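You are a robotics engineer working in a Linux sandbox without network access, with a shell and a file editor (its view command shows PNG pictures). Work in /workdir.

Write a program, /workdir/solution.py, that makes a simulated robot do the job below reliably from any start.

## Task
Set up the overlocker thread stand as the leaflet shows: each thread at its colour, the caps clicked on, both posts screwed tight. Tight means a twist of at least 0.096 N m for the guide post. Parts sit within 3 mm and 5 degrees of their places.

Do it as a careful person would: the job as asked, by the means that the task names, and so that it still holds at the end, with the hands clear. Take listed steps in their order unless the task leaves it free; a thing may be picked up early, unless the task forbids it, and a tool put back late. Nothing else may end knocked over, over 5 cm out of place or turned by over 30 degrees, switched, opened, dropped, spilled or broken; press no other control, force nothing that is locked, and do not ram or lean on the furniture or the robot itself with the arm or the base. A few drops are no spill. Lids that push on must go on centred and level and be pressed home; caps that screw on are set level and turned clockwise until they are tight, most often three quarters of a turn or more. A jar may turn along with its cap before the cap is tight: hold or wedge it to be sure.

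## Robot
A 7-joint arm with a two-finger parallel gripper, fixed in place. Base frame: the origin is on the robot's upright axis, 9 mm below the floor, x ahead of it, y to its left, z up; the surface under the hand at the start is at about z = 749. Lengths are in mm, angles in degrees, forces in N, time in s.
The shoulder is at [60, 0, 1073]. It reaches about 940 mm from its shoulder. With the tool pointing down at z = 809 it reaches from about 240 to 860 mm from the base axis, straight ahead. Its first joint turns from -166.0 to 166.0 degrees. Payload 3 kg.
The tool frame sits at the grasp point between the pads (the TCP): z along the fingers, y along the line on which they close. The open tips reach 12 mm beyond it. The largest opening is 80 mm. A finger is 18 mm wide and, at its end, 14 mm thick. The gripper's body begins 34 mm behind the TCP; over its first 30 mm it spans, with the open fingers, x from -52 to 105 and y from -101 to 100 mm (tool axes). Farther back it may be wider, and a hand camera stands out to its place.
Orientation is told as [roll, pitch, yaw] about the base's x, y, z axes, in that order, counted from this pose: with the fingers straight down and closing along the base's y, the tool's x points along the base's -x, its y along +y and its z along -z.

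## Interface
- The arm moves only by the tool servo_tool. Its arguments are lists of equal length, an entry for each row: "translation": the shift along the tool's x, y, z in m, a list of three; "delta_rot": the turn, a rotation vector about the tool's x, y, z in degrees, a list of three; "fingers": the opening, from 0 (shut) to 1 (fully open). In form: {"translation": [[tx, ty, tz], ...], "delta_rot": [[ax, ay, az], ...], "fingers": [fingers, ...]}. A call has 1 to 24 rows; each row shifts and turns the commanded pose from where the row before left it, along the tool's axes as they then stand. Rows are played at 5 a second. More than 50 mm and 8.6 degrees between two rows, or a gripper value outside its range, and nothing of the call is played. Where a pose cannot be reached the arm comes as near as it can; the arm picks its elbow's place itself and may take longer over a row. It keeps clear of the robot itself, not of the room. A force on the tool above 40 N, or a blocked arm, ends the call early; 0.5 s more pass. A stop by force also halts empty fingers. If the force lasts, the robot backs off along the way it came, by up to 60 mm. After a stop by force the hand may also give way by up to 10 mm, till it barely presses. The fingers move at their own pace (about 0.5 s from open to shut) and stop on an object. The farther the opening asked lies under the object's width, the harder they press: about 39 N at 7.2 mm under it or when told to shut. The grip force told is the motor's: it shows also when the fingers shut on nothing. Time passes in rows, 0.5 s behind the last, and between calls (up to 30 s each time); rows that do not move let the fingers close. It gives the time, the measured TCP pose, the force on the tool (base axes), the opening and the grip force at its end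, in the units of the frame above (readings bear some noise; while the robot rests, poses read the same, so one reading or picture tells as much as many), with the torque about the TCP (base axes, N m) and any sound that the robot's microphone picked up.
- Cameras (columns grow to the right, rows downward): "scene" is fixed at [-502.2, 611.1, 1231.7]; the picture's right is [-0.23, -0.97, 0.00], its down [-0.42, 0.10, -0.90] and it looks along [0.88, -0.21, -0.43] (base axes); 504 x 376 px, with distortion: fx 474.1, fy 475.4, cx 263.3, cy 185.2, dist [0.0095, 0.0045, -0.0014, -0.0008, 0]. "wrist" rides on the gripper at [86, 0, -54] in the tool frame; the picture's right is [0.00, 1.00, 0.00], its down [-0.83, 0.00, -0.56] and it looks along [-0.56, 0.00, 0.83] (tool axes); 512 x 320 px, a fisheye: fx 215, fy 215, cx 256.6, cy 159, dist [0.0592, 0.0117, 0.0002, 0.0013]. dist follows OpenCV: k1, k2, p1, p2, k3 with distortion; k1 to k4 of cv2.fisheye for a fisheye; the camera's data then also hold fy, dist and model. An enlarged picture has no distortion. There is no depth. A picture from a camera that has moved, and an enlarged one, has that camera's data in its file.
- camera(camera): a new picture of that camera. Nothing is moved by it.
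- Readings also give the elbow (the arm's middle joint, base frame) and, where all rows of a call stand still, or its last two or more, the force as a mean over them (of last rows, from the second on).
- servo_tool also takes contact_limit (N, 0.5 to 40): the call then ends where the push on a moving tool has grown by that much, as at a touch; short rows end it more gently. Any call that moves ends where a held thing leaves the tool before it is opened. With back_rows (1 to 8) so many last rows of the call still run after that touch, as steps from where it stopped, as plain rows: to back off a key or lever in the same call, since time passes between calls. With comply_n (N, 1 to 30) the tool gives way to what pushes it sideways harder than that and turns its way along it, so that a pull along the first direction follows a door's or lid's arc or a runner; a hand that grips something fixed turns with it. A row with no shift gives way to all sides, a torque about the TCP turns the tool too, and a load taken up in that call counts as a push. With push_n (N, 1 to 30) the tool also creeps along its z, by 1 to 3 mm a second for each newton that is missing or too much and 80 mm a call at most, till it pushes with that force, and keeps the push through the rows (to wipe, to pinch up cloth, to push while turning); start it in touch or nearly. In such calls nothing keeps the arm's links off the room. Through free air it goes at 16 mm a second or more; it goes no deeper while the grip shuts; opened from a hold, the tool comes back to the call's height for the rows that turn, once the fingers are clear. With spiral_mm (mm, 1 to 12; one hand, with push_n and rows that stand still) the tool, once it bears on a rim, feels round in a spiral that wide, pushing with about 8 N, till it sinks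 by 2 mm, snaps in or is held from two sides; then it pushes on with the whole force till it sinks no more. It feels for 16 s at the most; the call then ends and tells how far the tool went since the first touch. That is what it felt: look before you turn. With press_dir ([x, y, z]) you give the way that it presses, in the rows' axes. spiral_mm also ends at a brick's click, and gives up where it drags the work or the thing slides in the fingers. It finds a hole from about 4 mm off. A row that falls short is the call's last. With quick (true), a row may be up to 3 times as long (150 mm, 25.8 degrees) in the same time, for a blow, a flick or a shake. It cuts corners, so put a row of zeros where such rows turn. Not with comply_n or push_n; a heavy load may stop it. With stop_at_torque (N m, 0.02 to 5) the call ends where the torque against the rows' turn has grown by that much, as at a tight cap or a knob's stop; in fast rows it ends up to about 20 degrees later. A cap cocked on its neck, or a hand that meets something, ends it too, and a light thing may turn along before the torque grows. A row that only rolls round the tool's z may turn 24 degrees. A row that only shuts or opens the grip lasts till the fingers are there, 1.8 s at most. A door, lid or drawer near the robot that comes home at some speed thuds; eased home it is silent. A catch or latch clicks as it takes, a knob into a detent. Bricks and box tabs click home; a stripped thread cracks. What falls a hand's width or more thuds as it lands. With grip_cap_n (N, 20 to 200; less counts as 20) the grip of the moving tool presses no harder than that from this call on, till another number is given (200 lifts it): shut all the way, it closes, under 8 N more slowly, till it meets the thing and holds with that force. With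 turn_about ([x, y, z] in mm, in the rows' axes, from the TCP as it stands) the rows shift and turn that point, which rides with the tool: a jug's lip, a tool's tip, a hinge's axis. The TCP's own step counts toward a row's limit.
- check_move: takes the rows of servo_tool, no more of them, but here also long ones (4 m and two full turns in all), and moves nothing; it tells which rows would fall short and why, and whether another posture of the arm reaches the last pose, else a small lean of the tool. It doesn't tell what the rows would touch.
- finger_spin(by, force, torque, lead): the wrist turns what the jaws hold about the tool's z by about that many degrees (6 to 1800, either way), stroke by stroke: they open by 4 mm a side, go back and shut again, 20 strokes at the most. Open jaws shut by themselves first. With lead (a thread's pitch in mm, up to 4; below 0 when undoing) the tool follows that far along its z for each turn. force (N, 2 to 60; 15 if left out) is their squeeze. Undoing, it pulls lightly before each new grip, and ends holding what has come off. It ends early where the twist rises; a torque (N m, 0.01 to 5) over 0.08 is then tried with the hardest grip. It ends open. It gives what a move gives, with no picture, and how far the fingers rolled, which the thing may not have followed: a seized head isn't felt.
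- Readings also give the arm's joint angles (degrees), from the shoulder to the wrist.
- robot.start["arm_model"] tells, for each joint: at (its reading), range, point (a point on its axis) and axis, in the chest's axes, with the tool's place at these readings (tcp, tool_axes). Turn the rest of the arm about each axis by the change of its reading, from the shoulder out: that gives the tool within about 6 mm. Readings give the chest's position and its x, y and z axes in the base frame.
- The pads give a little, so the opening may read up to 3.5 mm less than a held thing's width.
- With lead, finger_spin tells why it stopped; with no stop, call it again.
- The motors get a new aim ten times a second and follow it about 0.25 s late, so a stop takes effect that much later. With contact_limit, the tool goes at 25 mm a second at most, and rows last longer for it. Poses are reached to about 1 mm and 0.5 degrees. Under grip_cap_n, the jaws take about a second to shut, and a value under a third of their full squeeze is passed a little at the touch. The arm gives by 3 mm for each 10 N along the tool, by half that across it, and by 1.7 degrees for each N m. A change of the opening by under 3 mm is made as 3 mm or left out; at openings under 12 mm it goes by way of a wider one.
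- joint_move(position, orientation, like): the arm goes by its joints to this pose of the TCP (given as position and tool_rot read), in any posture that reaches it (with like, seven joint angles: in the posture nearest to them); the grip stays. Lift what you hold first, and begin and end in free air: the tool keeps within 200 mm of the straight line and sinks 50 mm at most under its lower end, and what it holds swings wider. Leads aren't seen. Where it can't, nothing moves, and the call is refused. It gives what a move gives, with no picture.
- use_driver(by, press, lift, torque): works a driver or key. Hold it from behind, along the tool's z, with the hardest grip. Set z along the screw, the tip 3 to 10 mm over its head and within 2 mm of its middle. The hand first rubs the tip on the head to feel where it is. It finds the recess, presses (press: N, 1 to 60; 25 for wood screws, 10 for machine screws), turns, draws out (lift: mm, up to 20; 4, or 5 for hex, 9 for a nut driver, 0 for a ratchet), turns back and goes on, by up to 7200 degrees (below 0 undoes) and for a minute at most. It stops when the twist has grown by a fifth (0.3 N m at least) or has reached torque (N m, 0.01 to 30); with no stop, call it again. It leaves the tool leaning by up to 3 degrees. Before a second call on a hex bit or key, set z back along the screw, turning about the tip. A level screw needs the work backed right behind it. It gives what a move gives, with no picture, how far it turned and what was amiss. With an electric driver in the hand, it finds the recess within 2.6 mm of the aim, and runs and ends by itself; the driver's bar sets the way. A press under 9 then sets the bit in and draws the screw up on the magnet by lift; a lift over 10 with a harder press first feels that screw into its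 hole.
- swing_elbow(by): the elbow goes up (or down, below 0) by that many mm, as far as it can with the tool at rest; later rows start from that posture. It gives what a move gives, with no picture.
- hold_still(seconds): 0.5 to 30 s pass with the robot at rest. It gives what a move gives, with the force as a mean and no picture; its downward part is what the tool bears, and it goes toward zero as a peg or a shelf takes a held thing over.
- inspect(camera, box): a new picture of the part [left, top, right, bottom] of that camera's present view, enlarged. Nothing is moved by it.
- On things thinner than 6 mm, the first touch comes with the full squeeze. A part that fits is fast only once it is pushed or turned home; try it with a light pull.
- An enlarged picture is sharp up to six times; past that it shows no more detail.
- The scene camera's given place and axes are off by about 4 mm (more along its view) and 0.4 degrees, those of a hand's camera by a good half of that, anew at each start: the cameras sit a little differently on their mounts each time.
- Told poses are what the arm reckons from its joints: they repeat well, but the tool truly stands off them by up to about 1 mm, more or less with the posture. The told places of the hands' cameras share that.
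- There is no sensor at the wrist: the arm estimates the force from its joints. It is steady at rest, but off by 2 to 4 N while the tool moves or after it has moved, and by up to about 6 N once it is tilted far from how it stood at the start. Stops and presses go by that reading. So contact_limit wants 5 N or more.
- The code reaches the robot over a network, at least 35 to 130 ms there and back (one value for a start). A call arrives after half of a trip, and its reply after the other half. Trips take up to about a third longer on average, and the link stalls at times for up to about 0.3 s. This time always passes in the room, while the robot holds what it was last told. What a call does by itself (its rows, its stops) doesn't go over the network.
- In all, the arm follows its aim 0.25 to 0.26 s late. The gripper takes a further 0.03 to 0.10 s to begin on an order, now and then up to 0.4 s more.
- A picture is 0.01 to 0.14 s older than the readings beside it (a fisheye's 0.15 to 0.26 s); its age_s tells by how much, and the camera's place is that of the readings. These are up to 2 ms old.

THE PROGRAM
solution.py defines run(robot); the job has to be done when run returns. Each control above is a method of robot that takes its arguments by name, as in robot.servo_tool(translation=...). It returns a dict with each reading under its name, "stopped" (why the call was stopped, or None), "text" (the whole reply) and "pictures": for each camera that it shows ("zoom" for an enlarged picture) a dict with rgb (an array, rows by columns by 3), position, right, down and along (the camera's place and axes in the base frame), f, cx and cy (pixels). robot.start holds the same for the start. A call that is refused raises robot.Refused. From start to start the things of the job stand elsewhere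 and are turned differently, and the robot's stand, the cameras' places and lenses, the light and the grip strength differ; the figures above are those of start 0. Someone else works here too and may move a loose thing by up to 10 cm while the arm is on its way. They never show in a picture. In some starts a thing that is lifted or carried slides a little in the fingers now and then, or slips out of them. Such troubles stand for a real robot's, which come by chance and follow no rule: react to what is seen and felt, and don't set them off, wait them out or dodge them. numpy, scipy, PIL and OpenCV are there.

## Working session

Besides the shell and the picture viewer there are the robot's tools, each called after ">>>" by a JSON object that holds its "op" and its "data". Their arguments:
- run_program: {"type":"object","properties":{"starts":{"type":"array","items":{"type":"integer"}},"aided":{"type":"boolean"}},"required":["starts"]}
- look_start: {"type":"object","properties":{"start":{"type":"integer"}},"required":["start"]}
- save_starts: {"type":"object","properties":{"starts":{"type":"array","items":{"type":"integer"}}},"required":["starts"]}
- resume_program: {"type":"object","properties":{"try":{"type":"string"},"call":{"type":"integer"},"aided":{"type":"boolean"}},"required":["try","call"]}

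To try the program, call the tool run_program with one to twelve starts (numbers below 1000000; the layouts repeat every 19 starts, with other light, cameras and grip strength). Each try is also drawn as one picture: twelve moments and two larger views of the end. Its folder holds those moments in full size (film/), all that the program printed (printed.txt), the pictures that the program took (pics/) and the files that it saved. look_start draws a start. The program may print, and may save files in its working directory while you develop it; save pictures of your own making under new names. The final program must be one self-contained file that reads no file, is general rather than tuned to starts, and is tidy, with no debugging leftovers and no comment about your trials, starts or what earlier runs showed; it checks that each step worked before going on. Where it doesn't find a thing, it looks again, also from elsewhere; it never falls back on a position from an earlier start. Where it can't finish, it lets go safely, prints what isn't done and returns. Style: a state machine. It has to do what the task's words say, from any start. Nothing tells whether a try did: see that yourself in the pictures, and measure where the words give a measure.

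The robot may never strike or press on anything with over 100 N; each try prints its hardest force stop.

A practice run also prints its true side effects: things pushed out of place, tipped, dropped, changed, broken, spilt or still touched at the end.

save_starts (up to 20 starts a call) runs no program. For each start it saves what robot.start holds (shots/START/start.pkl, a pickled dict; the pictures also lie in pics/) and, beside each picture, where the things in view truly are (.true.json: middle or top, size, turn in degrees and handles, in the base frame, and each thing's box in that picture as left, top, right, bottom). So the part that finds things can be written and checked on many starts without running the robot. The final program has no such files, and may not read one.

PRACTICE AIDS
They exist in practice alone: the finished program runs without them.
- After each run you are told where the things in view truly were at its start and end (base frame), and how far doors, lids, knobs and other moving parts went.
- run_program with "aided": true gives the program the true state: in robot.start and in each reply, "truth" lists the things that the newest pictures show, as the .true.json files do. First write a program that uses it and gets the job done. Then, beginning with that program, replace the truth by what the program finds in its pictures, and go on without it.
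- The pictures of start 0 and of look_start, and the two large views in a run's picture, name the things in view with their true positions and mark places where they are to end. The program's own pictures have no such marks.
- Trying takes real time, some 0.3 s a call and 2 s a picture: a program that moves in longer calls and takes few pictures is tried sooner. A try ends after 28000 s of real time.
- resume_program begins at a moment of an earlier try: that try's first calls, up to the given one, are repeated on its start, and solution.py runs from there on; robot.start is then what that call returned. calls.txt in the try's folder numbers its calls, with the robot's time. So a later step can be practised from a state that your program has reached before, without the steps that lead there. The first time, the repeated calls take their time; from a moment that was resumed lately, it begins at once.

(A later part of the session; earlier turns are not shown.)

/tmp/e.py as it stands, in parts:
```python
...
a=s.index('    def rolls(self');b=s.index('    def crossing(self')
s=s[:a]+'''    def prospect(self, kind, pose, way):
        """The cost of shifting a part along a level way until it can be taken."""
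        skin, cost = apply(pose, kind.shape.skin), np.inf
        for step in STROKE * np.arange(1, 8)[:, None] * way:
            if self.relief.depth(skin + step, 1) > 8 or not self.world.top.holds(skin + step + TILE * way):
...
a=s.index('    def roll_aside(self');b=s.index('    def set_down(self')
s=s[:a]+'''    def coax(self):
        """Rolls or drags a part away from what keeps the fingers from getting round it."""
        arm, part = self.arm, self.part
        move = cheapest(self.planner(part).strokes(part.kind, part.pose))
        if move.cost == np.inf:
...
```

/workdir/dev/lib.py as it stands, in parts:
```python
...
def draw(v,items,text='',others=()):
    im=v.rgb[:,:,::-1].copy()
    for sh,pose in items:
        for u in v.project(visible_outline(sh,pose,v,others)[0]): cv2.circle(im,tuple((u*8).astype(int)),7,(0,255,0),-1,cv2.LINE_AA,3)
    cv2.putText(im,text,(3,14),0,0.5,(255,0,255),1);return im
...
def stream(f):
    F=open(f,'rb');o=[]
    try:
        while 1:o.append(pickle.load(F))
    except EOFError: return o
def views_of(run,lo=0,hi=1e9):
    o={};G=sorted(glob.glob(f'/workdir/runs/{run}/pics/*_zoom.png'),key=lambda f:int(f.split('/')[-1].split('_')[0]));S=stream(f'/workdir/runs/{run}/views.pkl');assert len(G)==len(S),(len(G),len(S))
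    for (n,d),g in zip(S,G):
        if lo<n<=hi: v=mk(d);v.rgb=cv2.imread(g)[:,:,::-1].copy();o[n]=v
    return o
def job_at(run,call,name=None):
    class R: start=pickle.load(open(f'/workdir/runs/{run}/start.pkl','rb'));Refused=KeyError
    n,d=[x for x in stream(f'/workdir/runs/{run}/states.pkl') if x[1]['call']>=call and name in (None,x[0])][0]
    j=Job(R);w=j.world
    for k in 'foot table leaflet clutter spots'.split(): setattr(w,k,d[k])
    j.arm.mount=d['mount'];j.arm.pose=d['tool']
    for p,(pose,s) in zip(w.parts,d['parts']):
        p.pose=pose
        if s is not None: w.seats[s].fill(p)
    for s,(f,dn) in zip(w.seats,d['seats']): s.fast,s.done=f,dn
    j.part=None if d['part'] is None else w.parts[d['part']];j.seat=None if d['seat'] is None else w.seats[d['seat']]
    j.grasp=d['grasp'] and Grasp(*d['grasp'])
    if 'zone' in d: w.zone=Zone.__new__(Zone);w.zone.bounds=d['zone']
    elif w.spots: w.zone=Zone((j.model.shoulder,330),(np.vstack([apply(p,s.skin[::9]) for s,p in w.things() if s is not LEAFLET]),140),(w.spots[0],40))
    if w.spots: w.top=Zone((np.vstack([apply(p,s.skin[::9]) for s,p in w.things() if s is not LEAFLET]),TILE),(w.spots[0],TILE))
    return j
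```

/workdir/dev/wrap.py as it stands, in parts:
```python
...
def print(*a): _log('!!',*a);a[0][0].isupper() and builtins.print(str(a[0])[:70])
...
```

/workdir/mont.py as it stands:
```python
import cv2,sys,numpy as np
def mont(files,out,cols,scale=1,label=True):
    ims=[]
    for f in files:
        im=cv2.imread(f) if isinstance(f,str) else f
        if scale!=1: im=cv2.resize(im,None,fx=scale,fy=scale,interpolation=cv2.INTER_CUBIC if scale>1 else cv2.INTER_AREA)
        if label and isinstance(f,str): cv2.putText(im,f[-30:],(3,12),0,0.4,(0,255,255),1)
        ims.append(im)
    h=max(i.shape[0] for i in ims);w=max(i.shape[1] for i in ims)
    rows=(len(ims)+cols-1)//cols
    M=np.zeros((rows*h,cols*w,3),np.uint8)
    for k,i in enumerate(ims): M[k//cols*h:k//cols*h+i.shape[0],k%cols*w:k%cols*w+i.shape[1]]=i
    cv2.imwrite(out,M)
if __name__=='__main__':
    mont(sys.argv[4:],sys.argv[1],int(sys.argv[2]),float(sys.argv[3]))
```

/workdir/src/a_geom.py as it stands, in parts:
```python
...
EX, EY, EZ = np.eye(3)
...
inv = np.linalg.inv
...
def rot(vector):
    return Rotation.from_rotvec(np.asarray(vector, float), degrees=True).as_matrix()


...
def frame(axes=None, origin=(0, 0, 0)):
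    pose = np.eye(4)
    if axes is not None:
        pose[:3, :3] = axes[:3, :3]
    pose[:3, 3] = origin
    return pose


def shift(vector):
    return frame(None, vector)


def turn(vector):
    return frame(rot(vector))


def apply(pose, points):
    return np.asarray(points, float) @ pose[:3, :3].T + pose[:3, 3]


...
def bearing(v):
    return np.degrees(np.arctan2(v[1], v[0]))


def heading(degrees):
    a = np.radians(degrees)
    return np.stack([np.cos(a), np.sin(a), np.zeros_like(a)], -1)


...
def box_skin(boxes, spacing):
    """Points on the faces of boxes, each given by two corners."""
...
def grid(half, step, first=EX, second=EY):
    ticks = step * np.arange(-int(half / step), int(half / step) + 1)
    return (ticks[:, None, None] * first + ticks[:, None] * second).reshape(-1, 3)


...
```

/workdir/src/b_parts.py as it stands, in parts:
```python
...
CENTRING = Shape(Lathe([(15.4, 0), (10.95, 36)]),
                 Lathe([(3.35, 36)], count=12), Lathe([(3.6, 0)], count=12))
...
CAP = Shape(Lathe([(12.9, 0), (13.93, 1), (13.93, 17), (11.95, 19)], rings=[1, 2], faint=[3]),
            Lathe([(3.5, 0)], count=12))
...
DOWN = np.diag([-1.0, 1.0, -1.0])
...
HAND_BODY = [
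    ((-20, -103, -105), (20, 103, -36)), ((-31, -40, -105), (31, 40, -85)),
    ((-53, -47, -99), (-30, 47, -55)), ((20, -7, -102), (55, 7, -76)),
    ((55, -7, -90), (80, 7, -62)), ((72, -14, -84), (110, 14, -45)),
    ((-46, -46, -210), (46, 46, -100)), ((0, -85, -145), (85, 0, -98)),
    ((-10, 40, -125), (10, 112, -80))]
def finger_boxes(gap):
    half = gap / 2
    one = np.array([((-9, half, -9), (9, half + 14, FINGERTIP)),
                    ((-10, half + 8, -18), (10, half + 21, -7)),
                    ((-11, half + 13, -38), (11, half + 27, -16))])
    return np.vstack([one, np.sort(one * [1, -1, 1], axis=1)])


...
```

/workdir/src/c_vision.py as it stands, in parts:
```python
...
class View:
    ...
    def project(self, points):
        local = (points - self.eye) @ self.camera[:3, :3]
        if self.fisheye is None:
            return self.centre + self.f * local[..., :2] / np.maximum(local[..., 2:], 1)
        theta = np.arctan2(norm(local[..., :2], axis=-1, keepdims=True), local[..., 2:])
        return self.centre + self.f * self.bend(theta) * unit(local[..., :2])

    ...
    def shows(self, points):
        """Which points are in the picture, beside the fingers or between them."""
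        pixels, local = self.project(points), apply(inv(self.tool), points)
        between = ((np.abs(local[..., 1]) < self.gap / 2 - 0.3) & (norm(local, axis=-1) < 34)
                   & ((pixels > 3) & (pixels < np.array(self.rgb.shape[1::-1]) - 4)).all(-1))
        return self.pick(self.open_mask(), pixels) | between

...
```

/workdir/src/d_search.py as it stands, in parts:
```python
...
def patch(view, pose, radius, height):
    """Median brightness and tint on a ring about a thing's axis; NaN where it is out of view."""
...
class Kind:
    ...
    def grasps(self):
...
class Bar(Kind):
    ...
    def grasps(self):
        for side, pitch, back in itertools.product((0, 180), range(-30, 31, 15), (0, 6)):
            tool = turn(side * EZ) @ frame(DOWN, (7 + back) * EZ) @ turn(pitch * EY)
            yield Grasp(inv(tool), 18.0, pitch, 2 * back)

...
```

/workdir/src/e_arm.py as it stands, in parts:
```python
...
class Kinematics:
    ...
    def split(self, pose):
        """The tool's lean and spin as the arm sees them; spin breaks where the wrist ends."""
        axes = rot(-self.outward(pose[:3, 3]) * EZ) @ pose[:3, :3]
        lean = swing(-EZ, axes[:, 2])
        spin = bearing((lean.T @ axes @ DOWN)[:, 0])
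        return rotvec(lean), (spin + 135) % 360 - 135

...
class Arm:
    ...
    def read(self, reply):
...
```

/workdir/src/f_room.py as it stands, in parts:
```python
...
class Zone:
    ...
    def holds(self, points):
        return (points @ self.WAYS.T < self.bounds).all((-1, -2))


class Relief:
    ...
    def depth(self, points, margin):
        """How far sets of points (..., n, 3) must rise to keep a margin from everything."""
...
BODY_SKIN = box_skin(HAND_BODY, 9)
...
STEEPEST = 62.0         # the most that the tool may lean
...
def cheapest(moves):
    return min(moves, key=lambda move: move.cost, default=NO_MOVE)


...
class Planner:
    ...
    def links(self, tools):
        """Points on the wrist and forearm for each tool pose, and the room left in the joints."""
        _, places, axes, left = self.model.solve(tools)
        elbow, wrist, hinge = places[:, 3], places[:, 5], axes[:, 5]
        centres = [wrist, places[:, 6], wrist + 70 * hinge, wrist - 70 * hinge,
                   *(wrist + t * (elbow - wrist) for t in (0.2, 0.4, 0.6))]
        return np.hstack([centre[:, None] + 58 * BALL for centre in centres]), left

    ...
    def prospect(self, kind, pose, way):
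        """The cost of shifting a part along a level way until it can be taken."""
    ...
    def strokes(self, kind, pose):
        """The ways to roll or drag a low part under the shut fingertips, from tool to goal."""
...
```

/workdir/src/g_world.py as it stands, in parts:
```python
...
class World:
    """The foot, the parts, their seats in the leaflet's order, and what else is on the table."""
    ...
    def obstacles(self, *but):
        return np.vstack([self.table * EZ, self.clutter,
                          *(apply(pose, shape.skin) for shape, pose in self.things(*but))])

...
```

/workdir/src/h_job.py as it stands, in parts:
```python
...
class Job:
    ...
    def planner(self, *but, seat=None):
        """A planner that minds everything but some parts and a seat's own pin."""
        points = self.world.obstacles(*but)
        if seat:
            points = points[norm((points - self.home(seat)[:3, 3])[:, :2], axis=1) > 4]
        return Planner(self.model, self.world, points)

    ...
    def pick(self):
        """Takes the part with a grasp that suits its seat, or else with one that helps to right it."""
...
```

View /tmp/a.png

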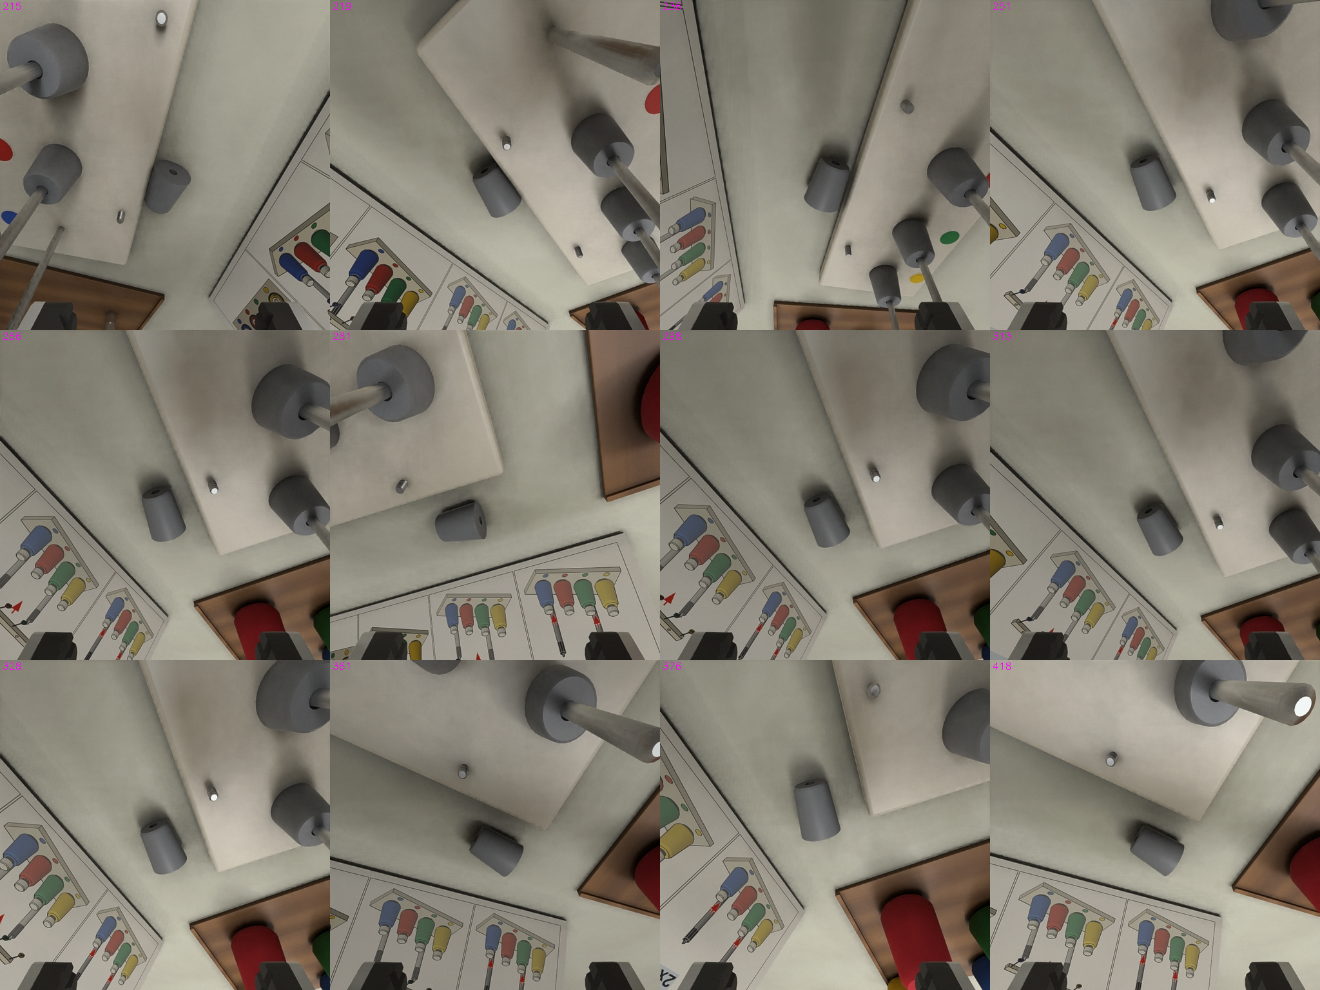

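```bash
cd /workdir && cat > dev/t19.py <<'E'
exec(open('dev/lib.py').read())
def why(pl,tools,gap,floor):
    tools=np.array(tools);o=[]
    lean=np.degrees(np.arccos(np.clip(-tools[:,2,2],-1,1)));roll=np.degrees(np.arcsin(np.abs(tools[:,2,1]).clip(0,1)))
    for t,l,r in zip(tools,lean,roll):
        if l>=STEEPEST or r>=30: continue
        f=apply(t,box_skin(finger_boxes(gap),4));b=apply(t,BODY_SKIN)
        pts,room=pl.links(np.array([t,shift(110*EZ)@t]))
        print(f'  lean {l:.0f} roll {r:.0f} spin {pl.model.split(t)[1]:.0f} fing {pl.relief.depth(f,1):.1f} low {f[:,2].min()-floor:.1f} body {pl.relief.depth(b,4):.1f} {b[:,2].min()-pl.table-15:.0f} links {pl.relief.depth(pts[0],8):.0f} room {room} zone {pl.zone.holds(pts[0,::3])} {pl.zone.holds(apply(t,box_skin(HAND_BODY,300)))}')
if __name__=='__main__':
    j=job_at('023_start37',219,'pick');p=j.part;pl=j.planner(p);k=p.kind
    print(p.pose[:3,3],p.pose[:3,2],apply(inv(j.world.foot),p.pose[:3,3]),j.world.table)
    pose=p.pose@turn(bearing(p.pose[2,:2])*EZ)
    for g in list(k.grasps())[-2:]:
        print(g.pitch,g.width)
        why(pl,[pose@turn(a*EZ)@inv(g.held) for a in k.turns],g.width+8,j.world.table+.8)
    for s in range(0,360,90): print(s,heading(bearing(p.pose[:3,2])+s),pl.prospect(k,p.pose,heading(bearing(p.pose[:3,2])+s)))
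E
python dev/t19.py
```

```text
[641.29 204.54 762.56] [ 0.1  -0.99 -0.09] [17.39 83.61 -2.83] 747.637038290983
90 36.0
  lean 60 roll 5 spin -9 fing 7.7 low -3.7 body 135.5 -24 links -7 room [-1. -1.] zone True True
  lean 45 roll 5 spin -10 fing 10.6 low -4.3 body 42.9 -3 links 13 room [23.67 28.66] zone True True
  lean 30 roll 5 spin -10 fing 11.5 low -4.1 body -48.1 11 links -41 room [44.88 44.87] zone True True
  lean 16 roll 5 spin -11 fing 14.6 low -2.9 body 50.8 20 links -46 room [44.84 44.88] zone True True
  lean 5 roll 5 spin -12 fing -9.7 low -0.9 body 74.3 26 links -21 room [33.18 43.93] zone True True
  lean 16 roll 5 spin -13 fing 2.5 low -2.9 body 94.5 14 links 51 room [ 9.8  20.99] zone True True
  lean 30 roll 5 spin -13 fing 5.4 low -4.1 body 116.4 -17 links 87 room [6. 6.] zone True True
  lean 45 roll 5 spin -14 fing 10.7 low -4.3 body 138.7 -47 links 125 room [-1.    2.45] zone True True
  lean 60 roll 5 spin -15 fing 19.4 low -3.7 body 173.5 -75 links 176 room [-1. -1.] zone True True
90 36.0
  lean 60 roll 5 spin 171 fing 7.7 low -3.7 body 146.6 -75 links -7 room [-1. -1.] zone True True
  lean 45 roll 5 spin 170 fing 10.6 low -4.3 body 96.5 -47 links 13 room [23.66 28.65] zone True True
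  lean 30 roll 5 spin 170 fing 11.5 low -4.1 body 59.8 -17 links -41 room [31.89 33.21] zone True True
  lean 16 roll 5 spin 169 fing 14.6 low -2.9 body 28.1 14 links -46 room [31.37 33.08] zone True True
  lean 5 roll 5 spin 168 fing -9.7 low -0.9 body -19.2 26 links -21 room [30.95 33.62] zone True True
  lean 16 roll 5 spin 167 fing 2.5 low -2.9 body 36.6 20 links 51 room [ 9.8  20.99] zone True True
  lean 30 roll 5 spin 167 fing 5.4 low -4.1 body 90.5 11 links 87 room [6. 6.] zone True True
  lean 45 roll 5 spin 166 fing 10.7 low -4.3 body 118.0 -3 links 125 room [-1.    2.46] zone True True
  lean 60 roll 5 spin 165 fing 19.4 low -3.7 body 134.3 -24 links 176 room [-1. -1.] zone True True
0 [ 0.1  -0.99  0.  ] inf
90 [0.99 0.1  0.  ] 434.0
180 [-0.1   0.99  0.  ] 346.0
270 [-0.99 -0.1   0.  ] inf
```

```bash
cd /workdir && sed -n 336,460p runs/023_start35/trace.txt | grep -v "^CHOOSE\|elbow" | cut -c1-130
```

```text
PICK c681 t1084 r1053 cap 11 
   grasp [326.1 695.  744.2] t17.0 cost 11 pitch 15 w 27.8 (array([ 1.3, -1.4,  0. ]), np.float64(42.14311374350393))
   probe True left [-0.2  0.7  4.6] F [ 0.2  0.5 -2.7]
   nudge [0.  0.  1.5] 767.1 [ 0.  -0.7 -3.9] 
   gap 25.3 [-2.5 -0.1 22.9]
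CARRY c689 t1096 r1060 cap 11 
!! carry: stopped in row 11: the held thing left the tool; the commanded pose is now the measured one
RECOVER c690 t1100 r1065 cap 11 
!! recover: stopped in row 1: the held thing left the tool; the commanded pose is now the measured one
RECOVER c691 t1100 r1065 cap 11 
   LOSE cap [415.8 619.3 873.5] t6.4 [60.1 62.3 56.9 45.1]
SEARCH c694 t1105 r1068 cap 11 ['cap']
   detect cap True ['0.54 [330.  661.5 760.9] t27.1']
LOOK c703 t1119 r1103 cap 11 
   LOSE cap [330.  661.5 760.9] t27.1 [48.  54.3 51.7 49. ]
   detect cap False ['0.74 [168.9 857.9 743.8] t10.7']
LOOK c711 t1155 r1124 cap 11 
   POSTURE [100.2  61.3 -22.6  60.7   5.8  44.3  42.2] [ 86.9  59.1  -0.4  60.1 -19.6  45.7  52.9]
   LOSE cap [168.9 857.9 743.8] t10.7 [35.2 36.5 40.1 30.4]
   detect cap False []
SEARCH c719 t1170 r1136 cap 11 ['cap']
   detect cap True []
   detect cap True ['0.73 [821.9 581.4 790.2] t87.7']
LOOK c768 t1266 r1278 cap 11 
   LOSE cap [821.9 581.4 790.2] t87.7 [23.  30.1 26.1 28.4]
   detect cap False []
SEARCH c776 t1304 r1299 cap 11 ['cap']
   detect cap True []
   detect cap True ['0.68 [284.8 758.4 746.7] t20.8']
LOOK c824 t1400 r1442 cap 11 
   LOSE cap [284.8 758.4 746.7] t20.8 [56.8 53.3 58.8 57.4]
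   detect cap False []
SEARCH c832 t1442 r1465 cap 11 ['cap']
   detect cap True []
   detect cap True ['0.66 [420.7 653.1 764.8] t16.2']
LOOK c880 t1537 r1610 cap 11 
   LOSE cap [420.7 653.1 764.8] t16.2 [53.5 57.4 56.2 58. ]
   detect cap False []
SEARCH c888 t1578 r1633 cap 11 ['cap']
   detect cap True []
   detect cap True ['0.60 [805.9 563.4 768.6] t87.1']
LOOK c936 t1676 r1789 cap 11 
   POSTURE [  5.5  64.6  36.7  56.5   0.7  48.9 -68.2] [ 24.3  59.3   0.8  54.7  39.   54.2 -82. ]
   LOSE cap [805.9 563.4 768.6] t87.1 [21.9 33.2 28.5 28. ]
   detect cap False []
SEARCH c944 t1714 r1808 cap 11 ['cap']
   detect cap True []
   detect cap True ['0.53 [421.6 652.5 765.4] t16.5']
LOOK c993 t1813 r1952 cap 11 
   LOSE cap [421.6 652.5 765.4] t16.5 [48.4 54.5 50.5 48.9]
   detect cap False []
SEARCH c1001 t1854 r1976 cap 11 ['cap']
   detect cap True []
   detect cap True ['0.56 [284.  758.2 746.6] t20.0']
LOOK c1049 t1952 r2121 cap 11 
   LOSE cap [284.  758.2 746.6] t20.0 [57.9 55.8 53.6 55.9]
   detect cap False []
SEARCH c1057 t1994 r2143 cap 11 ['cap']
   detect cap True []
   detect cap True ['0.52 [319.9 666.4 761.9] t24.4']
LOOK c1105 t2088 r2273 cap 11 
   LOSE cap [319.9 666.4 761.9] t24.4 [54.8 60.  60.  54.3]
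   detect cap False ['0.63 [169.9 861.1 743.8] t5.3']
LOOK c1113 t2129 r2294 cap 11 
   POSTURE [ 67.2  56.9  21.7  70.1 -24.   35.3   4.9] [82.2 54.3  0.1 70.9  3.8 33.2 -8.9]
   LOSE cap [169.9 861.1 743.8] t5.3 [33.7 36.2 36.7 34.7]
   detect cap False ['0.61 [ 20.4 974.  759.3] t24.4']
LOOK c1121 t2142 r2305 cap 11 
   POSTURE [ 76.   61.7  22.9  65.  -27.4  21.7   5.2] [ 91.6  58.7   0.4  66.   10.9  19.8 -15.7]
   POSTURE [ 72.5  46.6  27.3  70.5 -22.2  45.7   2.6] [90.9 43.3  0.1 71.3  3.9 43.7 -9.7]
   LOSE cap [ 20.4 974.  759.3] t24.4 [26.7 32.7 38.  34. ]
!! Stopping: too many attempts failed.
LEAVE c1129 t2154 r2313 cap 11 
!! Not done: cap, guide post, guide post, guide bar
rss 299 cpu 917.708869306
```

```bash
cd /workdir && python -c "
import cv2
im=cv2.imread('runs/023_start35/film.png');print(im.shape);cv2.imwrite('/tmp/a.png',im[600:])"
```

```text
(1000, 1280, 3)
```

View /tmp/a.png

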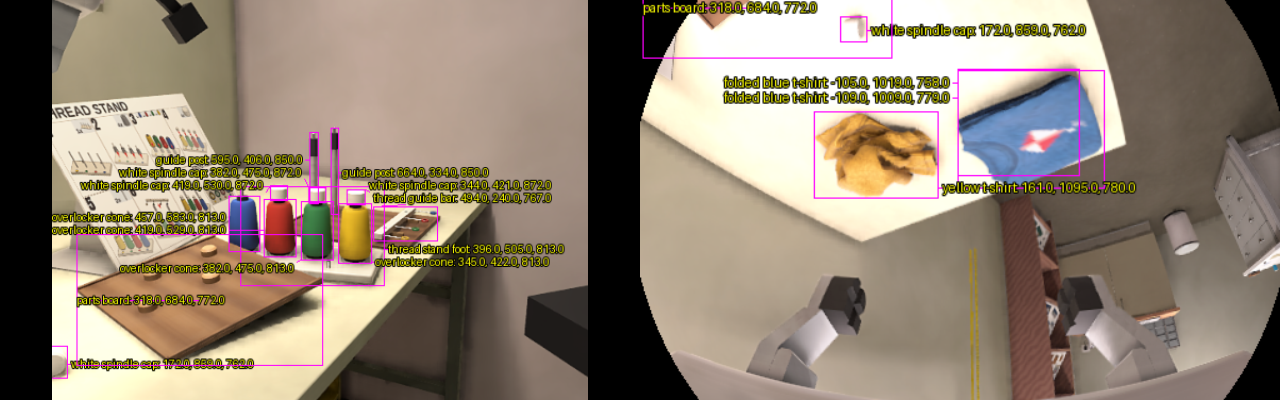

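```bash
cd /workdir && sed -n 238,336p runs/023_start35/trace.txt | grep "LOOK\|LOSE\|detect\|SEARCH\|grasp" | cut -c1-130; cat > dev/show.py <<'E'
exec(open('dev/lib.py').read())
def show(ims,cols=4,H=320):
    ims=[cv2.resize(i,(H,H),interpolation=cv2.INTER_AREA) for i in ims]
    while len(ims)%cols: ims.append(ims[0]*0)
    cv2.imwrite('/tmp/a.png',np.vstack([np.hstack(ims[i:i+cols]) for i in range(0,len(ims),cols)]))
if __name__=='__main__':
    run=sys.argv[1];ims=[]
    for r in sys.argv[2:]:
        lo,hi=map(int,r.split('-'));V=views_of(run,lo,hi)
        ims+=[draw(V[k],[],str(k)) for k in sorted(V)]
    show(ims)
E
python dev/show.py 023_start35 673-681 703-719
```

```text
   LOSE cap [375.4 479.3 899.7] t0.4 [99.1 72.5 82.  95.3]
SEARCH c506 t812 r812 cap 9 ['cap']
   detect cap True ['0.90 [261.3 548.2 769.2] t166.5']
LOOK c519 t845 r845 cap 9 
   grasp [154.2 610.7 753.5] t0.1 cost 0 pitch 0 w 27.8 (array([-0.1, -0.1,  0. ]), np.float64(-41.05380377560169))
LOOK c572 t921 r911 cap 10 
   grasp [200.7 788.7 753.5] t0.3 cost 15 pitch -15 w 27.8 (array([ -3.4, -14.9,   0. ]), np.float64(-12.907986155009425))
LOOK c630 t1000 r985 cap 11 
   grasp [261.6 548.2 769.4] t165.2 cost 35 pitch -120 w 27.8 (array([-40.1,  20.7,   0. ]), np.float64(62.68956636942704))
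LOOK c657 t1045 r1021 cap 11 
   LOSE cap [220.6 599.1 770.8] t108.1 [ 9.1 30.  30.5 29.5]
   detect cap False ['0.72 [157.3 758.  747. ] t24.6']
LOOK c665 t1054 r1032 cap 11 
   LOSE cap [157.3 758.  747. ] t24.6 [15.7 53.9 56.3 51.1]
   detect cap False ['0.61 [326.4 689.7 746. ] t2.2']
LOOK c673 t1070 r1045 cap 11 
```

View /tmp/a.png

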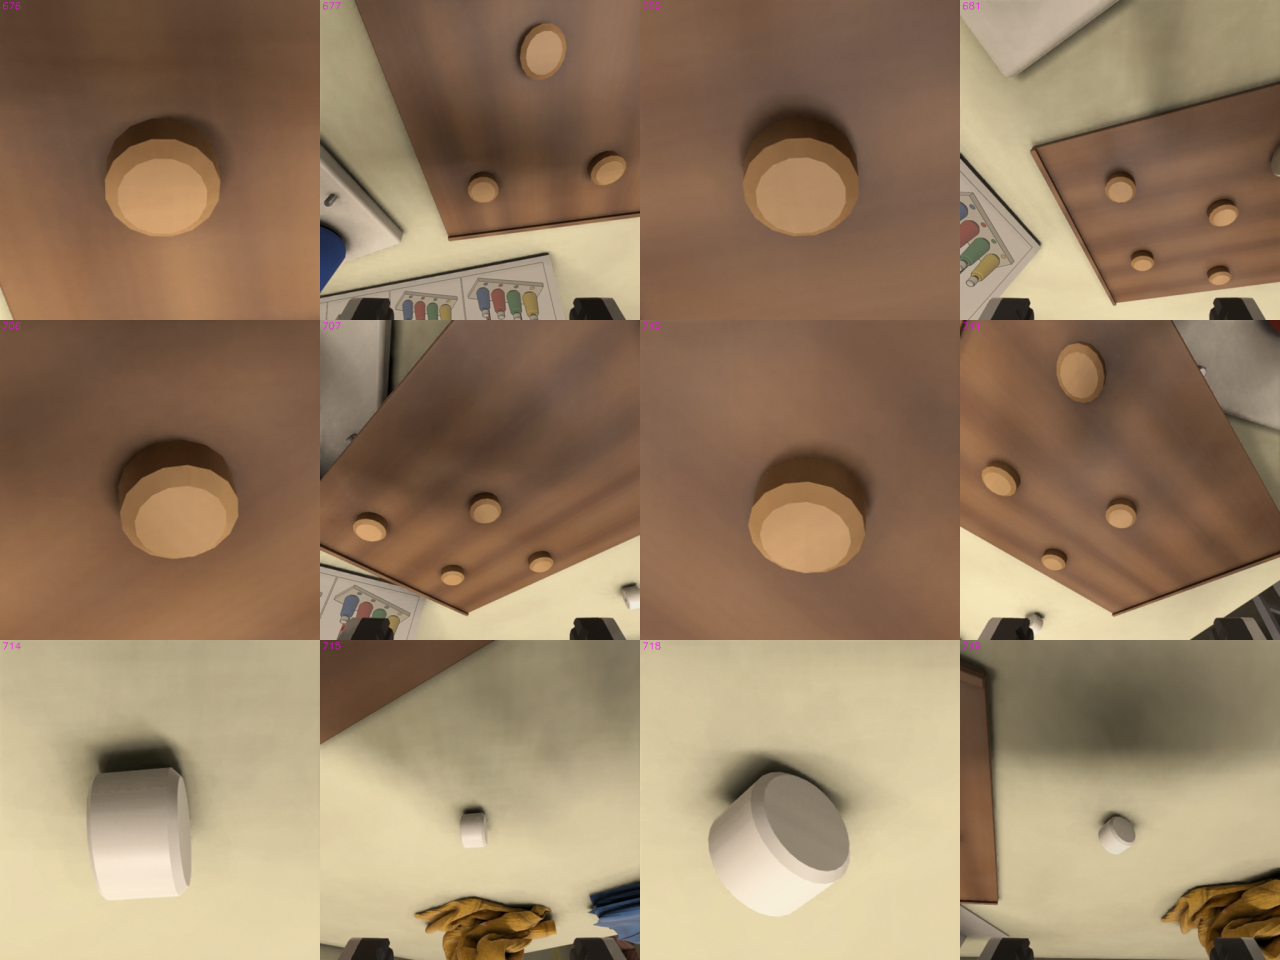

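```bash
cd /workdir && sed -n 138,160p runs/023_start20/trace.txt | cut -c1-200; sed -n 188,215p runs/023_start20/trace.txt | cut -c1-150; echo; sed -n 450,472p runs/023_start34/trace.txt | cut -c1-150;  python -c "
import cv2,numpy as np
cv2.imwrite('/tmp/a.png',np.vstack([cv2.imread(f'runs/023_start{s}/film.png')[600:] for s in (20,34)]))"
```

```text
LOOK c315 t520 r534 green thread 5 
PICK c323 t533 r543 green thread 5 
   grasp [133.2 591.6 747.7] t0.1 cost 0 pitch 0 w 44.7 (array([-0.,  0.,  0.]), np.float64(41.776955548557794))
   probe False left [ 0.6 -0.1 -0.6] F [ 0.4 -1.   1.1]
   gap 44.8 [-0.6  0.5 76.9]
CARRY c330 t545 r553 green thread 5 
   held s0.86 moved 0.8 [-1.4  0.2 77.1] [  0.6  -0.2 -57.3] 44.8
   foot s0.84 [-0.5 -0.1  0.2] -0.02
INSERT c334 t552 r560 green thread 5 
   held s0.85 moved 0.2 [-1.4  0.3 77. ] [  0.6  -0.2 -57.3] 44.8
   probe False left [ 0.  -0.4  0.2] F [ 0.4 -0.2 -0.7]
   tip [ 0.1 -0.3] -5.8 green thread
   tip [ 0.1 -0.3] -5.8 green thread
   probe False left [0.9 0.3 0.7] F [-0.2 -2.6 -0.6]
   STOP stopped in row 8: the force on the tool passed its limit at 40 N (the readings are from after the stop); the commanded pose is now the measured one [ 0.3 -2.6  1.4]
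   probe True left [-0.1  0.2  2.5] F [ 0.3 -2.6  1.4]
VERIFY c342 t568 r575 green thread 5 
   foot s0.83 [ 0.4  0.1 -0.5] 0.05
   rise green thread s0.92 0.0 [-1.   1.3  0. ] t0.1
CHOOSE c350 t576 r582 green thread 5 
LOOK c350 t576 r583 yellow thread 4 
   elbow [108.1  32.9 -28.8] [102.   31.3 -21.8] 1.0s 0.5
PICK c359 t590 r594 yellow thread 4 
CHOOSE c412 t684 r692 blue thread  
LOOK c412 t684 r693 blue thread 7 
PICK c420 t694 r703 blue thread 7 
   grasp [-168.4  643.   769.3] t94.4 cost 29 pitch -45 w 45.1 (array([49.3,  2.7,  0. ]), np.float64(-86.82705856922288))
   probe False left [ 0.3  0.4 -0.5] F [ 2.1 -3.4  2.3]
   gap 44.8 [55.6 -0.6 54.1]
CARRY c427 t710 r714 blue thread 7 
   heard thud, thud, thud
!! carry: test drop at 25/34
RECOVER c431 t719 r724 blue thread 7 
   LOSE blue thread [284.9 504.6 848.2] t26.4 [81.7 81.7 81.7 93.6]
CHOOSE c434 t724 r726 blue thread 7 
SEARCH c434 t724 r726 blue thread 7 ['blue thread']
   detect blue thread True []
   detect blue thread True []
   elbow [ 62.3 -25.2  25.1] [ 87.4 -22.9   1.9] 1.4s 1.3
   POSTURE [ 29.3  54.5 -33.9  38.   27.1  92.2  -7.3] [16.4 50.9  0.  39.2  0.1 89.8 -0.1]
   detect blue thread True []
!! Stopping: the blue thread is nowhere to be seen.
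LEAVE c541 t884 r853 blue thread 7 
!! Not done: blue thread, cap, cap, cap, cap, guide post, guide post, guide bar
rss 296 cpu 158.771721121

   probe False left [ 0.   0.1 -0.5] F [-1.   0.1  0.3]
   gap 18.1 [ -0.4   0.1 164. ]
CARRY c885 t1655 r1601 guide post 13 
!! carry: test drop at 13/20
RECOVER c888 t1661 r1606 guide post 13 
   LOSE guide post [616.5 436.7 779.6] t0.4 [94.4 94.4 94.7 75.4]
CHOOSE c891 t1665 r1608 guide post 13 
SEARCH c891 t1665 r1608 guide post 13 ['guide post']
   detect guide post True ['0.59 [700.9 475.7 757.8] t89.5']
CHOOSE c900 t1682 r1686 guide post 13 
LOOK c900 t1682 r1687 guide post 13 
PICK c908 t1722 r1707 guide post 13 
MAKE_ROOM c908 t1722 r1707 guide post 13 
COAX c908 t1722 r1707 guide post 13 
   probe True left [1.3 0.3 5.8] F [-1.3 -0.5  1.1]
   nudge [0. 0. 6.] 775.2 [-0.6  0.8  1.5] 
LOOK c915 t1742 r1720 guide post 13 
PICK c923 t1751 r1728 guide post 13 
MAKE_ROOM c923 t1751 r1728 guide post 13 
COAX c923 t1751 r1729 guide post 13 
!! coax: the hand cannot get at the guide post
RECOVER c923 t1751 r1732 guide post 13 
CHOOSE c926 t1759 r1735 guide post 13 
```

View /tmp/a.png

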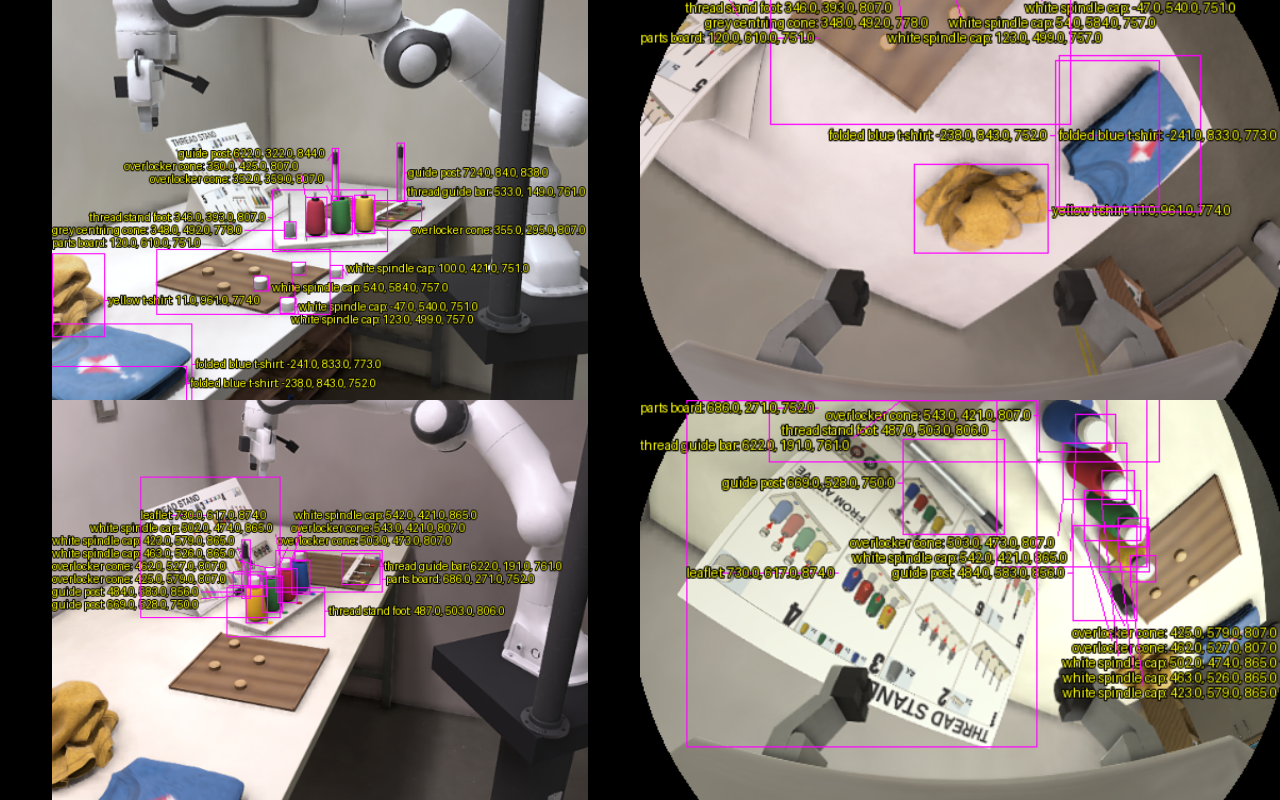

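```bash
cd /workdir && cat > dev/t20.py <<'E'
__name__='x';exec(open('dev/t19.py').read())
for c in (908,923):
    j=job_at('023_start34',c,'coax');p=j.part;pl=j.planner(p);k=p.kind;pose=p.pose
    print(p.pose[:3,3],p.pose[:3,2],apply(inv(j.world.leaflet),apply(p.pose,[[0,0,0],[0,0,190]])),j.world.table)
    for s in range(0,360,90): print(s,heading(bearing(p.pose[:3,2])+s),pl.prospect(k,p.pose,heading(bearing(p.pose[:3,2])+s)))
    m=cheapest(pl.strokes(k,pose));print(m.cost,m.tool is not None and (m.goal-m.tool)[:3,3])
top=apply(pose,k.shape.middle)+8*EZ
way=heading(bearing(pose[:3,2])+90)
why(pl,[frame(rot((bearing(way)+spin)*EZ)@DOWN@rot(pitch*EY),top+12*EZ) for spin in (0,180) for pitch in (-30,-15,0,15,30)],0,j.world.table)
E
python dev/t20.py
```

```text
[710.62 481.37 752.18] [-0.68  0.74 -0.01] [[  84.42    6.45   11.13]
 [-105.55    7.06    7.47]] 740.9827543474806
0 [-0.68  0.74  0.  ] 390.0
90 [-0.74 -0.68  0.  ] 434.0
180 [ 0.68 -0.74  0.  ] 346.0
270 [0.74 0.68 0.  ] inf
430.50000000000006 [ 29.82 -32.36   0.  ]
[735.46 458.13 748.11] [-0.69  0.72  0.02] [[118.38   3.9    7.43]
 [-71.59   6.56   8.86]] 740.9827543474806
0 [-0.69  0.72  0.  ] 346.0
90 [-0.72 -0.69  0.  ] 434.0
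180 [ 0.69 -0.72  0.  ] 346.0
270 [0.72 0.69 0.  ] inf
inf [-30.38  31.83   0.  ]
  lean 30 roll 0 spin 183 fing -11.4 low 13.8 body 191.4 -2 links -64 room [-1. -1.] zone True True
  lean 15 roll 0 spin 183 fing -10.3 low 14.7 body 159.7 29 links -57 room [-1. -1.] zone True True
  lean 0 roll 0 spin 183 fing -5.3 low 16.7 body 116.0 50 links -11 room [-1.    3.83] zone True True
  lean 15 roll 0 spin 183 fing -4.6 low 14.7 body 65.0 43 links -8 room [25.18 25.37] zone True True
  lean 30 roll 0 spin 183 fing -4.6 low 13.8 body 5.1 35 links 33 room [14.77 21.47] zone True True
  lean 30 roll 0 spin 3 fing -4.6 low 13.8 body 24.4 -2 links 33 room [14.76 21.46] zone True True
  lean 15 roll 0 spin 3 fing -4.6 low 14.7 body -23.3 29 links -8 room [34.13 40.72] zone True True
  lean 0 roll 0 spin 3 fing -5.3 low 16.7 body 9.7 50 links -11 room [-1.    3.93] zone True True
  lean 15 roll 0 spin 3 fing -10.3 low 14.7 body 45.9 43 links -57 room [-1. -1.] zone True True
  lean 30 roll 0 spin 3 fing -11.4 low 13.8 body 79.9 35 links -64 room [-1. -1.] zone True True
```

```bash
cd /workdir && ls runs | tr '\n' ' '; cat > dev/t21.py <<'E'
exec(open('dev/lib.py').read())
def raw(v):
    s=cv2.GaussianBlur(v.rgb.astype(np.float32),(0,0),0.8);return -np.diff(np.log(s+10),axis=2)
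for run in sorted(f.split('/')[-2] for f in glob.glob('runs/0[12][3789]_*/views.pkl')):
    try: S=stream(f'runs/{run}/states.pkl');V=views_of(run)
    except Exception as e: continue
    d=[d for n,d in S if n=='survey']
    if not d: continue
    d=d[0];pts=apply(d['foot'],[(x,y,0) for x in range(-120,121,8) for y in (-20,25)])
    cast=np.median(np.vstack([v.pick(raw(v),v.project(pts[v.shows(pts)])) for k,v in V.items() if k<=d['call']]),0)
    o={}
    for (n,d),(n2,d2) in zip(S,S[1:]):
        if n=='look' and n2=='pick':
            p=d2['parts'][d2['part']][0];k=World().parts[d2['part']].kind
            for c,v in V.items():
                if d['call']<c<=d2['call'] and k.shape in (CAP,CENTRING):
                    v.cache['tint']=raw(v)-cast
                    o.setdefault(k.name,[]).append(patch(v,p,7,19 if k.shape is CAP else 30)[1]);v.cache={}
    print(run,cast,*[f'{k} {np.nanmin(x,0)} {np.nanmax(x,0)}' for k,x in o.items()])
E
python dev/t21.py
```

```text
002_start0 003_start0 004_start0 005_start6 005_start9 006_start0 006_start1 006_start10 006_start11 006_start13 006_start15 006_start3 006_start5 006_start8 006_start9 007_start0 008_start0 009_start0 010_start0 011_start0 012_start0 013_start21 013_start23 013_start26 013_start27 013_start29 013_start31 013_start33 013_start34 013_start35 013_start36 013_start37 014_start0 014_start23 014_start26 015_start0 015_start23 015_start29 015_start3 016_start20 016_start24 016_start25 016_start40 016_start46 016_start48 016_start53 016_start55 017_start24 017_start46 017_start48 017_start53 017_start55 018_start24 018_start25 018_start26 018_start46 018_start48 019_start11 019_start13 019_start31 019_start33 019_start9 020_start33 021_start33 022_start9 023_start20 023_start23 023_start34 023_start35 023_start37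 017_start24 [0.09 0.05] centring cone [-0.04 -0.09] [-0.03 -0.07]
017_start46 [0.09 0.06] centring cone [-0.04 -0.06] [-0.03 -0.04]
017_start48 [0.12 0.  ] centring cone [-0.05 -0.08] [-0.04 -0.06]
017_start53 [0.06 0.1 ] centring cone [-0.03 -0.07] [-0.01 -0.04] cap [-0.01 -0.03] [ 0.01 -0.01]
017_start55 [0.09 0.13] centring cone [-0.05 -0.1 ] [-0.03 -0.07] cap [-0.02 -0.03] [ 0.   -0.01]
018_start24 [0.09 0.05] centring cone [-0.04 -0.08] [-0.02 -0.07] cap [-0.02 -0.04] [ 0.   -0.02]
018_start25 [-0.    0.02] centring cone [-0.04 -0.05] [-0.03 -0.04] cap [-0.02 -0.02] [ 0. -0.]
018_start26 [0.04 0.07] centring cone [-0.04 -0.07] [-0.01 -0.03] cap [-0.02 -0.02] [0. 0.]
018_start46 [0.09 0.06] centring cone [-0.04 -0.06] [-0.03 -0.05] cap [-0.02 -0.02] [-0.    0.01]
018_start48 [0.12 0.  ] centring cone [-0.05 -0.08] [-0.03 -0.06] cap [-0.02 -0.04] [-0.01 -0.03]
019_start11 [0.08 0.03] centring cone [-0.03 -0.07] [-0.01 -0.05] cap [-0.04 -0.04] [ 0.02 -0.02]
019_start13 [-0.04  0.05] centring cone [-0.05 -0.07] [-0.04 -0.05] cap [-0.03 -0.05] [0.15 0.25]
019_start31 [0.06 0.02] centring cone [-0.05 -0.07] [-0.02 -0.05] cap [-0.01 -0.03] [0.04 0.01]
019_start33 [0.08 0.07] centring cone [-0.05 -0.07] [-0.04 -0.05] cap [-0.05 -0.04] [0.01 0.03]
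019_start9 [-0.03 -0.03] centring cone [-0.03 -0.07] [-0.02 -0.06]
023_start20 [-0.01 -0.01] centring cone [-0.04 -0.06] [-0.02 -0.04]
023_start23 [-0.    0.07] centring cone [-0.04 -0.08] [-0.03 -0.06] cap [-0.02 -0.02] [0.06 0.06]
023_start34 [0.09 0.01] centring cone [-0.04 -0.07] [-0.02 -0.05] cap [-0.02 -0.03] [0.08 0.12]
023_start35 [0.07 0.12] centring cone [-0.02 -0.07] [-0.01 -0.06] cap [-0.01 -0.03] [0.18 0.23]
023_start37 [0.03 0.07] centring cone [-0.04 -0.09] [-0.02 -0.06]
```

```bash
cd /workdir && cat dev/t16.py dev/t17.py | cut -c1-260; cat > dev/t22.py <<'E'
exec(open('dev/lib.py').read())
ims=[]
for run in ['023_start35','023_start20','023_start34','023_start37','018_start24','018_start25']:
    j=job_at(run,0,'choose');w=j.world
    im=np.full((420,420,3),255,np.uint8)
    P=lambda p:np.int32(np.c_[(np.atleast_2d(p)[:,1]*-1+1150)/4,(1150-np.atleast_2d(p)[:,0])/4])
    g=grid(1200,10)+w.table*EZ
    for pts,c in ((g[w.zone.holds(g[:,None])],(220,220,220)),(g[w.top.holds(g[:,None])],(200,255,200)),(w.spots[0],(0,150,0)),(w.obstacles(),(0,0,200)),(np.array([[172,859,0],[60,0,0]]),(255,0,0))):
        for q in P(pts): cv2.circle(im,tuple(map(int,q)),2 if len(pts)!=len(w.spots[0]) else 1,c,-1)
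    ims.append(im)
cv2.imwrite('/tmp/a.png',np.vstack([np.hstack(ims[:3]),np.hstack(ims[3:])]))
E
python dev/t22.py
```

```text
exec(open('/workdir/dev/lib.py').read())
import re
for run in sys.argv[1:]:
    S=stream(f'/workdir/runs/{run}/states.pkl');seen=set()
    for i,(n,d) in enumerate(S):
        if n!='search' or S[i-2][0]!='recover': continue
        j=job_at(run,d['call'],'search');w=j.world
        V=list(views_of(run,d['call'],S[i+1][1]['call']).values())[:3]
        if not V: continue
        p=w.lost()[0];k=p.kind
        old=[q.pose for q in w.parts if q.pose is not None]
        T=[e['parts'][e['part']][0] for m,e in S[i:] if m=='pick' and w.parts[e['part']].kind is k]
        T=[t for t in T if min(norm((t-o)[:3,3]) for o in old)>8][:2]
        t0=time.time();log=[];_d=detect
        def detect(*a,**kw):
            r=_d(*a,**kw);log.append([f"{s:.2f} t{angle(q[:3,2],EZ):.0f} e{min([norm((t-q)[:3,3]) for t in T],default=-1):.0f}" for s,q in r]);return r
        w.find_lost(V,fallen=True);detect=_d
        print(run,d['call'],k.name,T and f'true t{angle(T[0][:3,2],EZ):.0f} h{apply(T[0],k.shape.skin)[:,2].min()-w.table:.0f}',log,None if p.pose is None else apply(p.pose,k.shape.middle).round(),f'{time.time()-t0:.0f}s',flush=True)
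# survey regression: compare with the poses found in the run
exec(open('/workdir/dev/lib.py').read())
for run in sys.argv[1:]:
    S=stream(f'/workdir/runs/{run}/states.pkl');i=[n for n,d in S].index('survey')
    j=job_at(run,0,'survey');w=j.world;after=S[i+1][1];w.leaflet=after['leaflet'];w.top=None
    V=list(views_of(run,S[i][1]['call'],after['call']).values())[::2];t=time.time()
    sc=[];_d=detect
    def detect(*a):
        r=_d(*a);sc.extend(s for s,_ in r);return r
    w.find_lost(V,False);detect=_d
    bad=[]
    for p in w.parts:
        ref=[q for (q,_),o in zip(after['parts'],w.parts) if o.kind is p.kind and q is not None]
        if p.pose is None: bad.append(p.kind.name+' missing')
        elif min([norm((q-p.pose)[:3,3]) for q in ref],default=99)>6: bad.append(f'{p.kind.name} {p.pose[:3,3]}')
    print(run,bad,'ref missing',sum(q is None for q,_ in after['parts']),np.sort(sc)[:3],f'{time.time()-t:.0f}s',flush=True)
```

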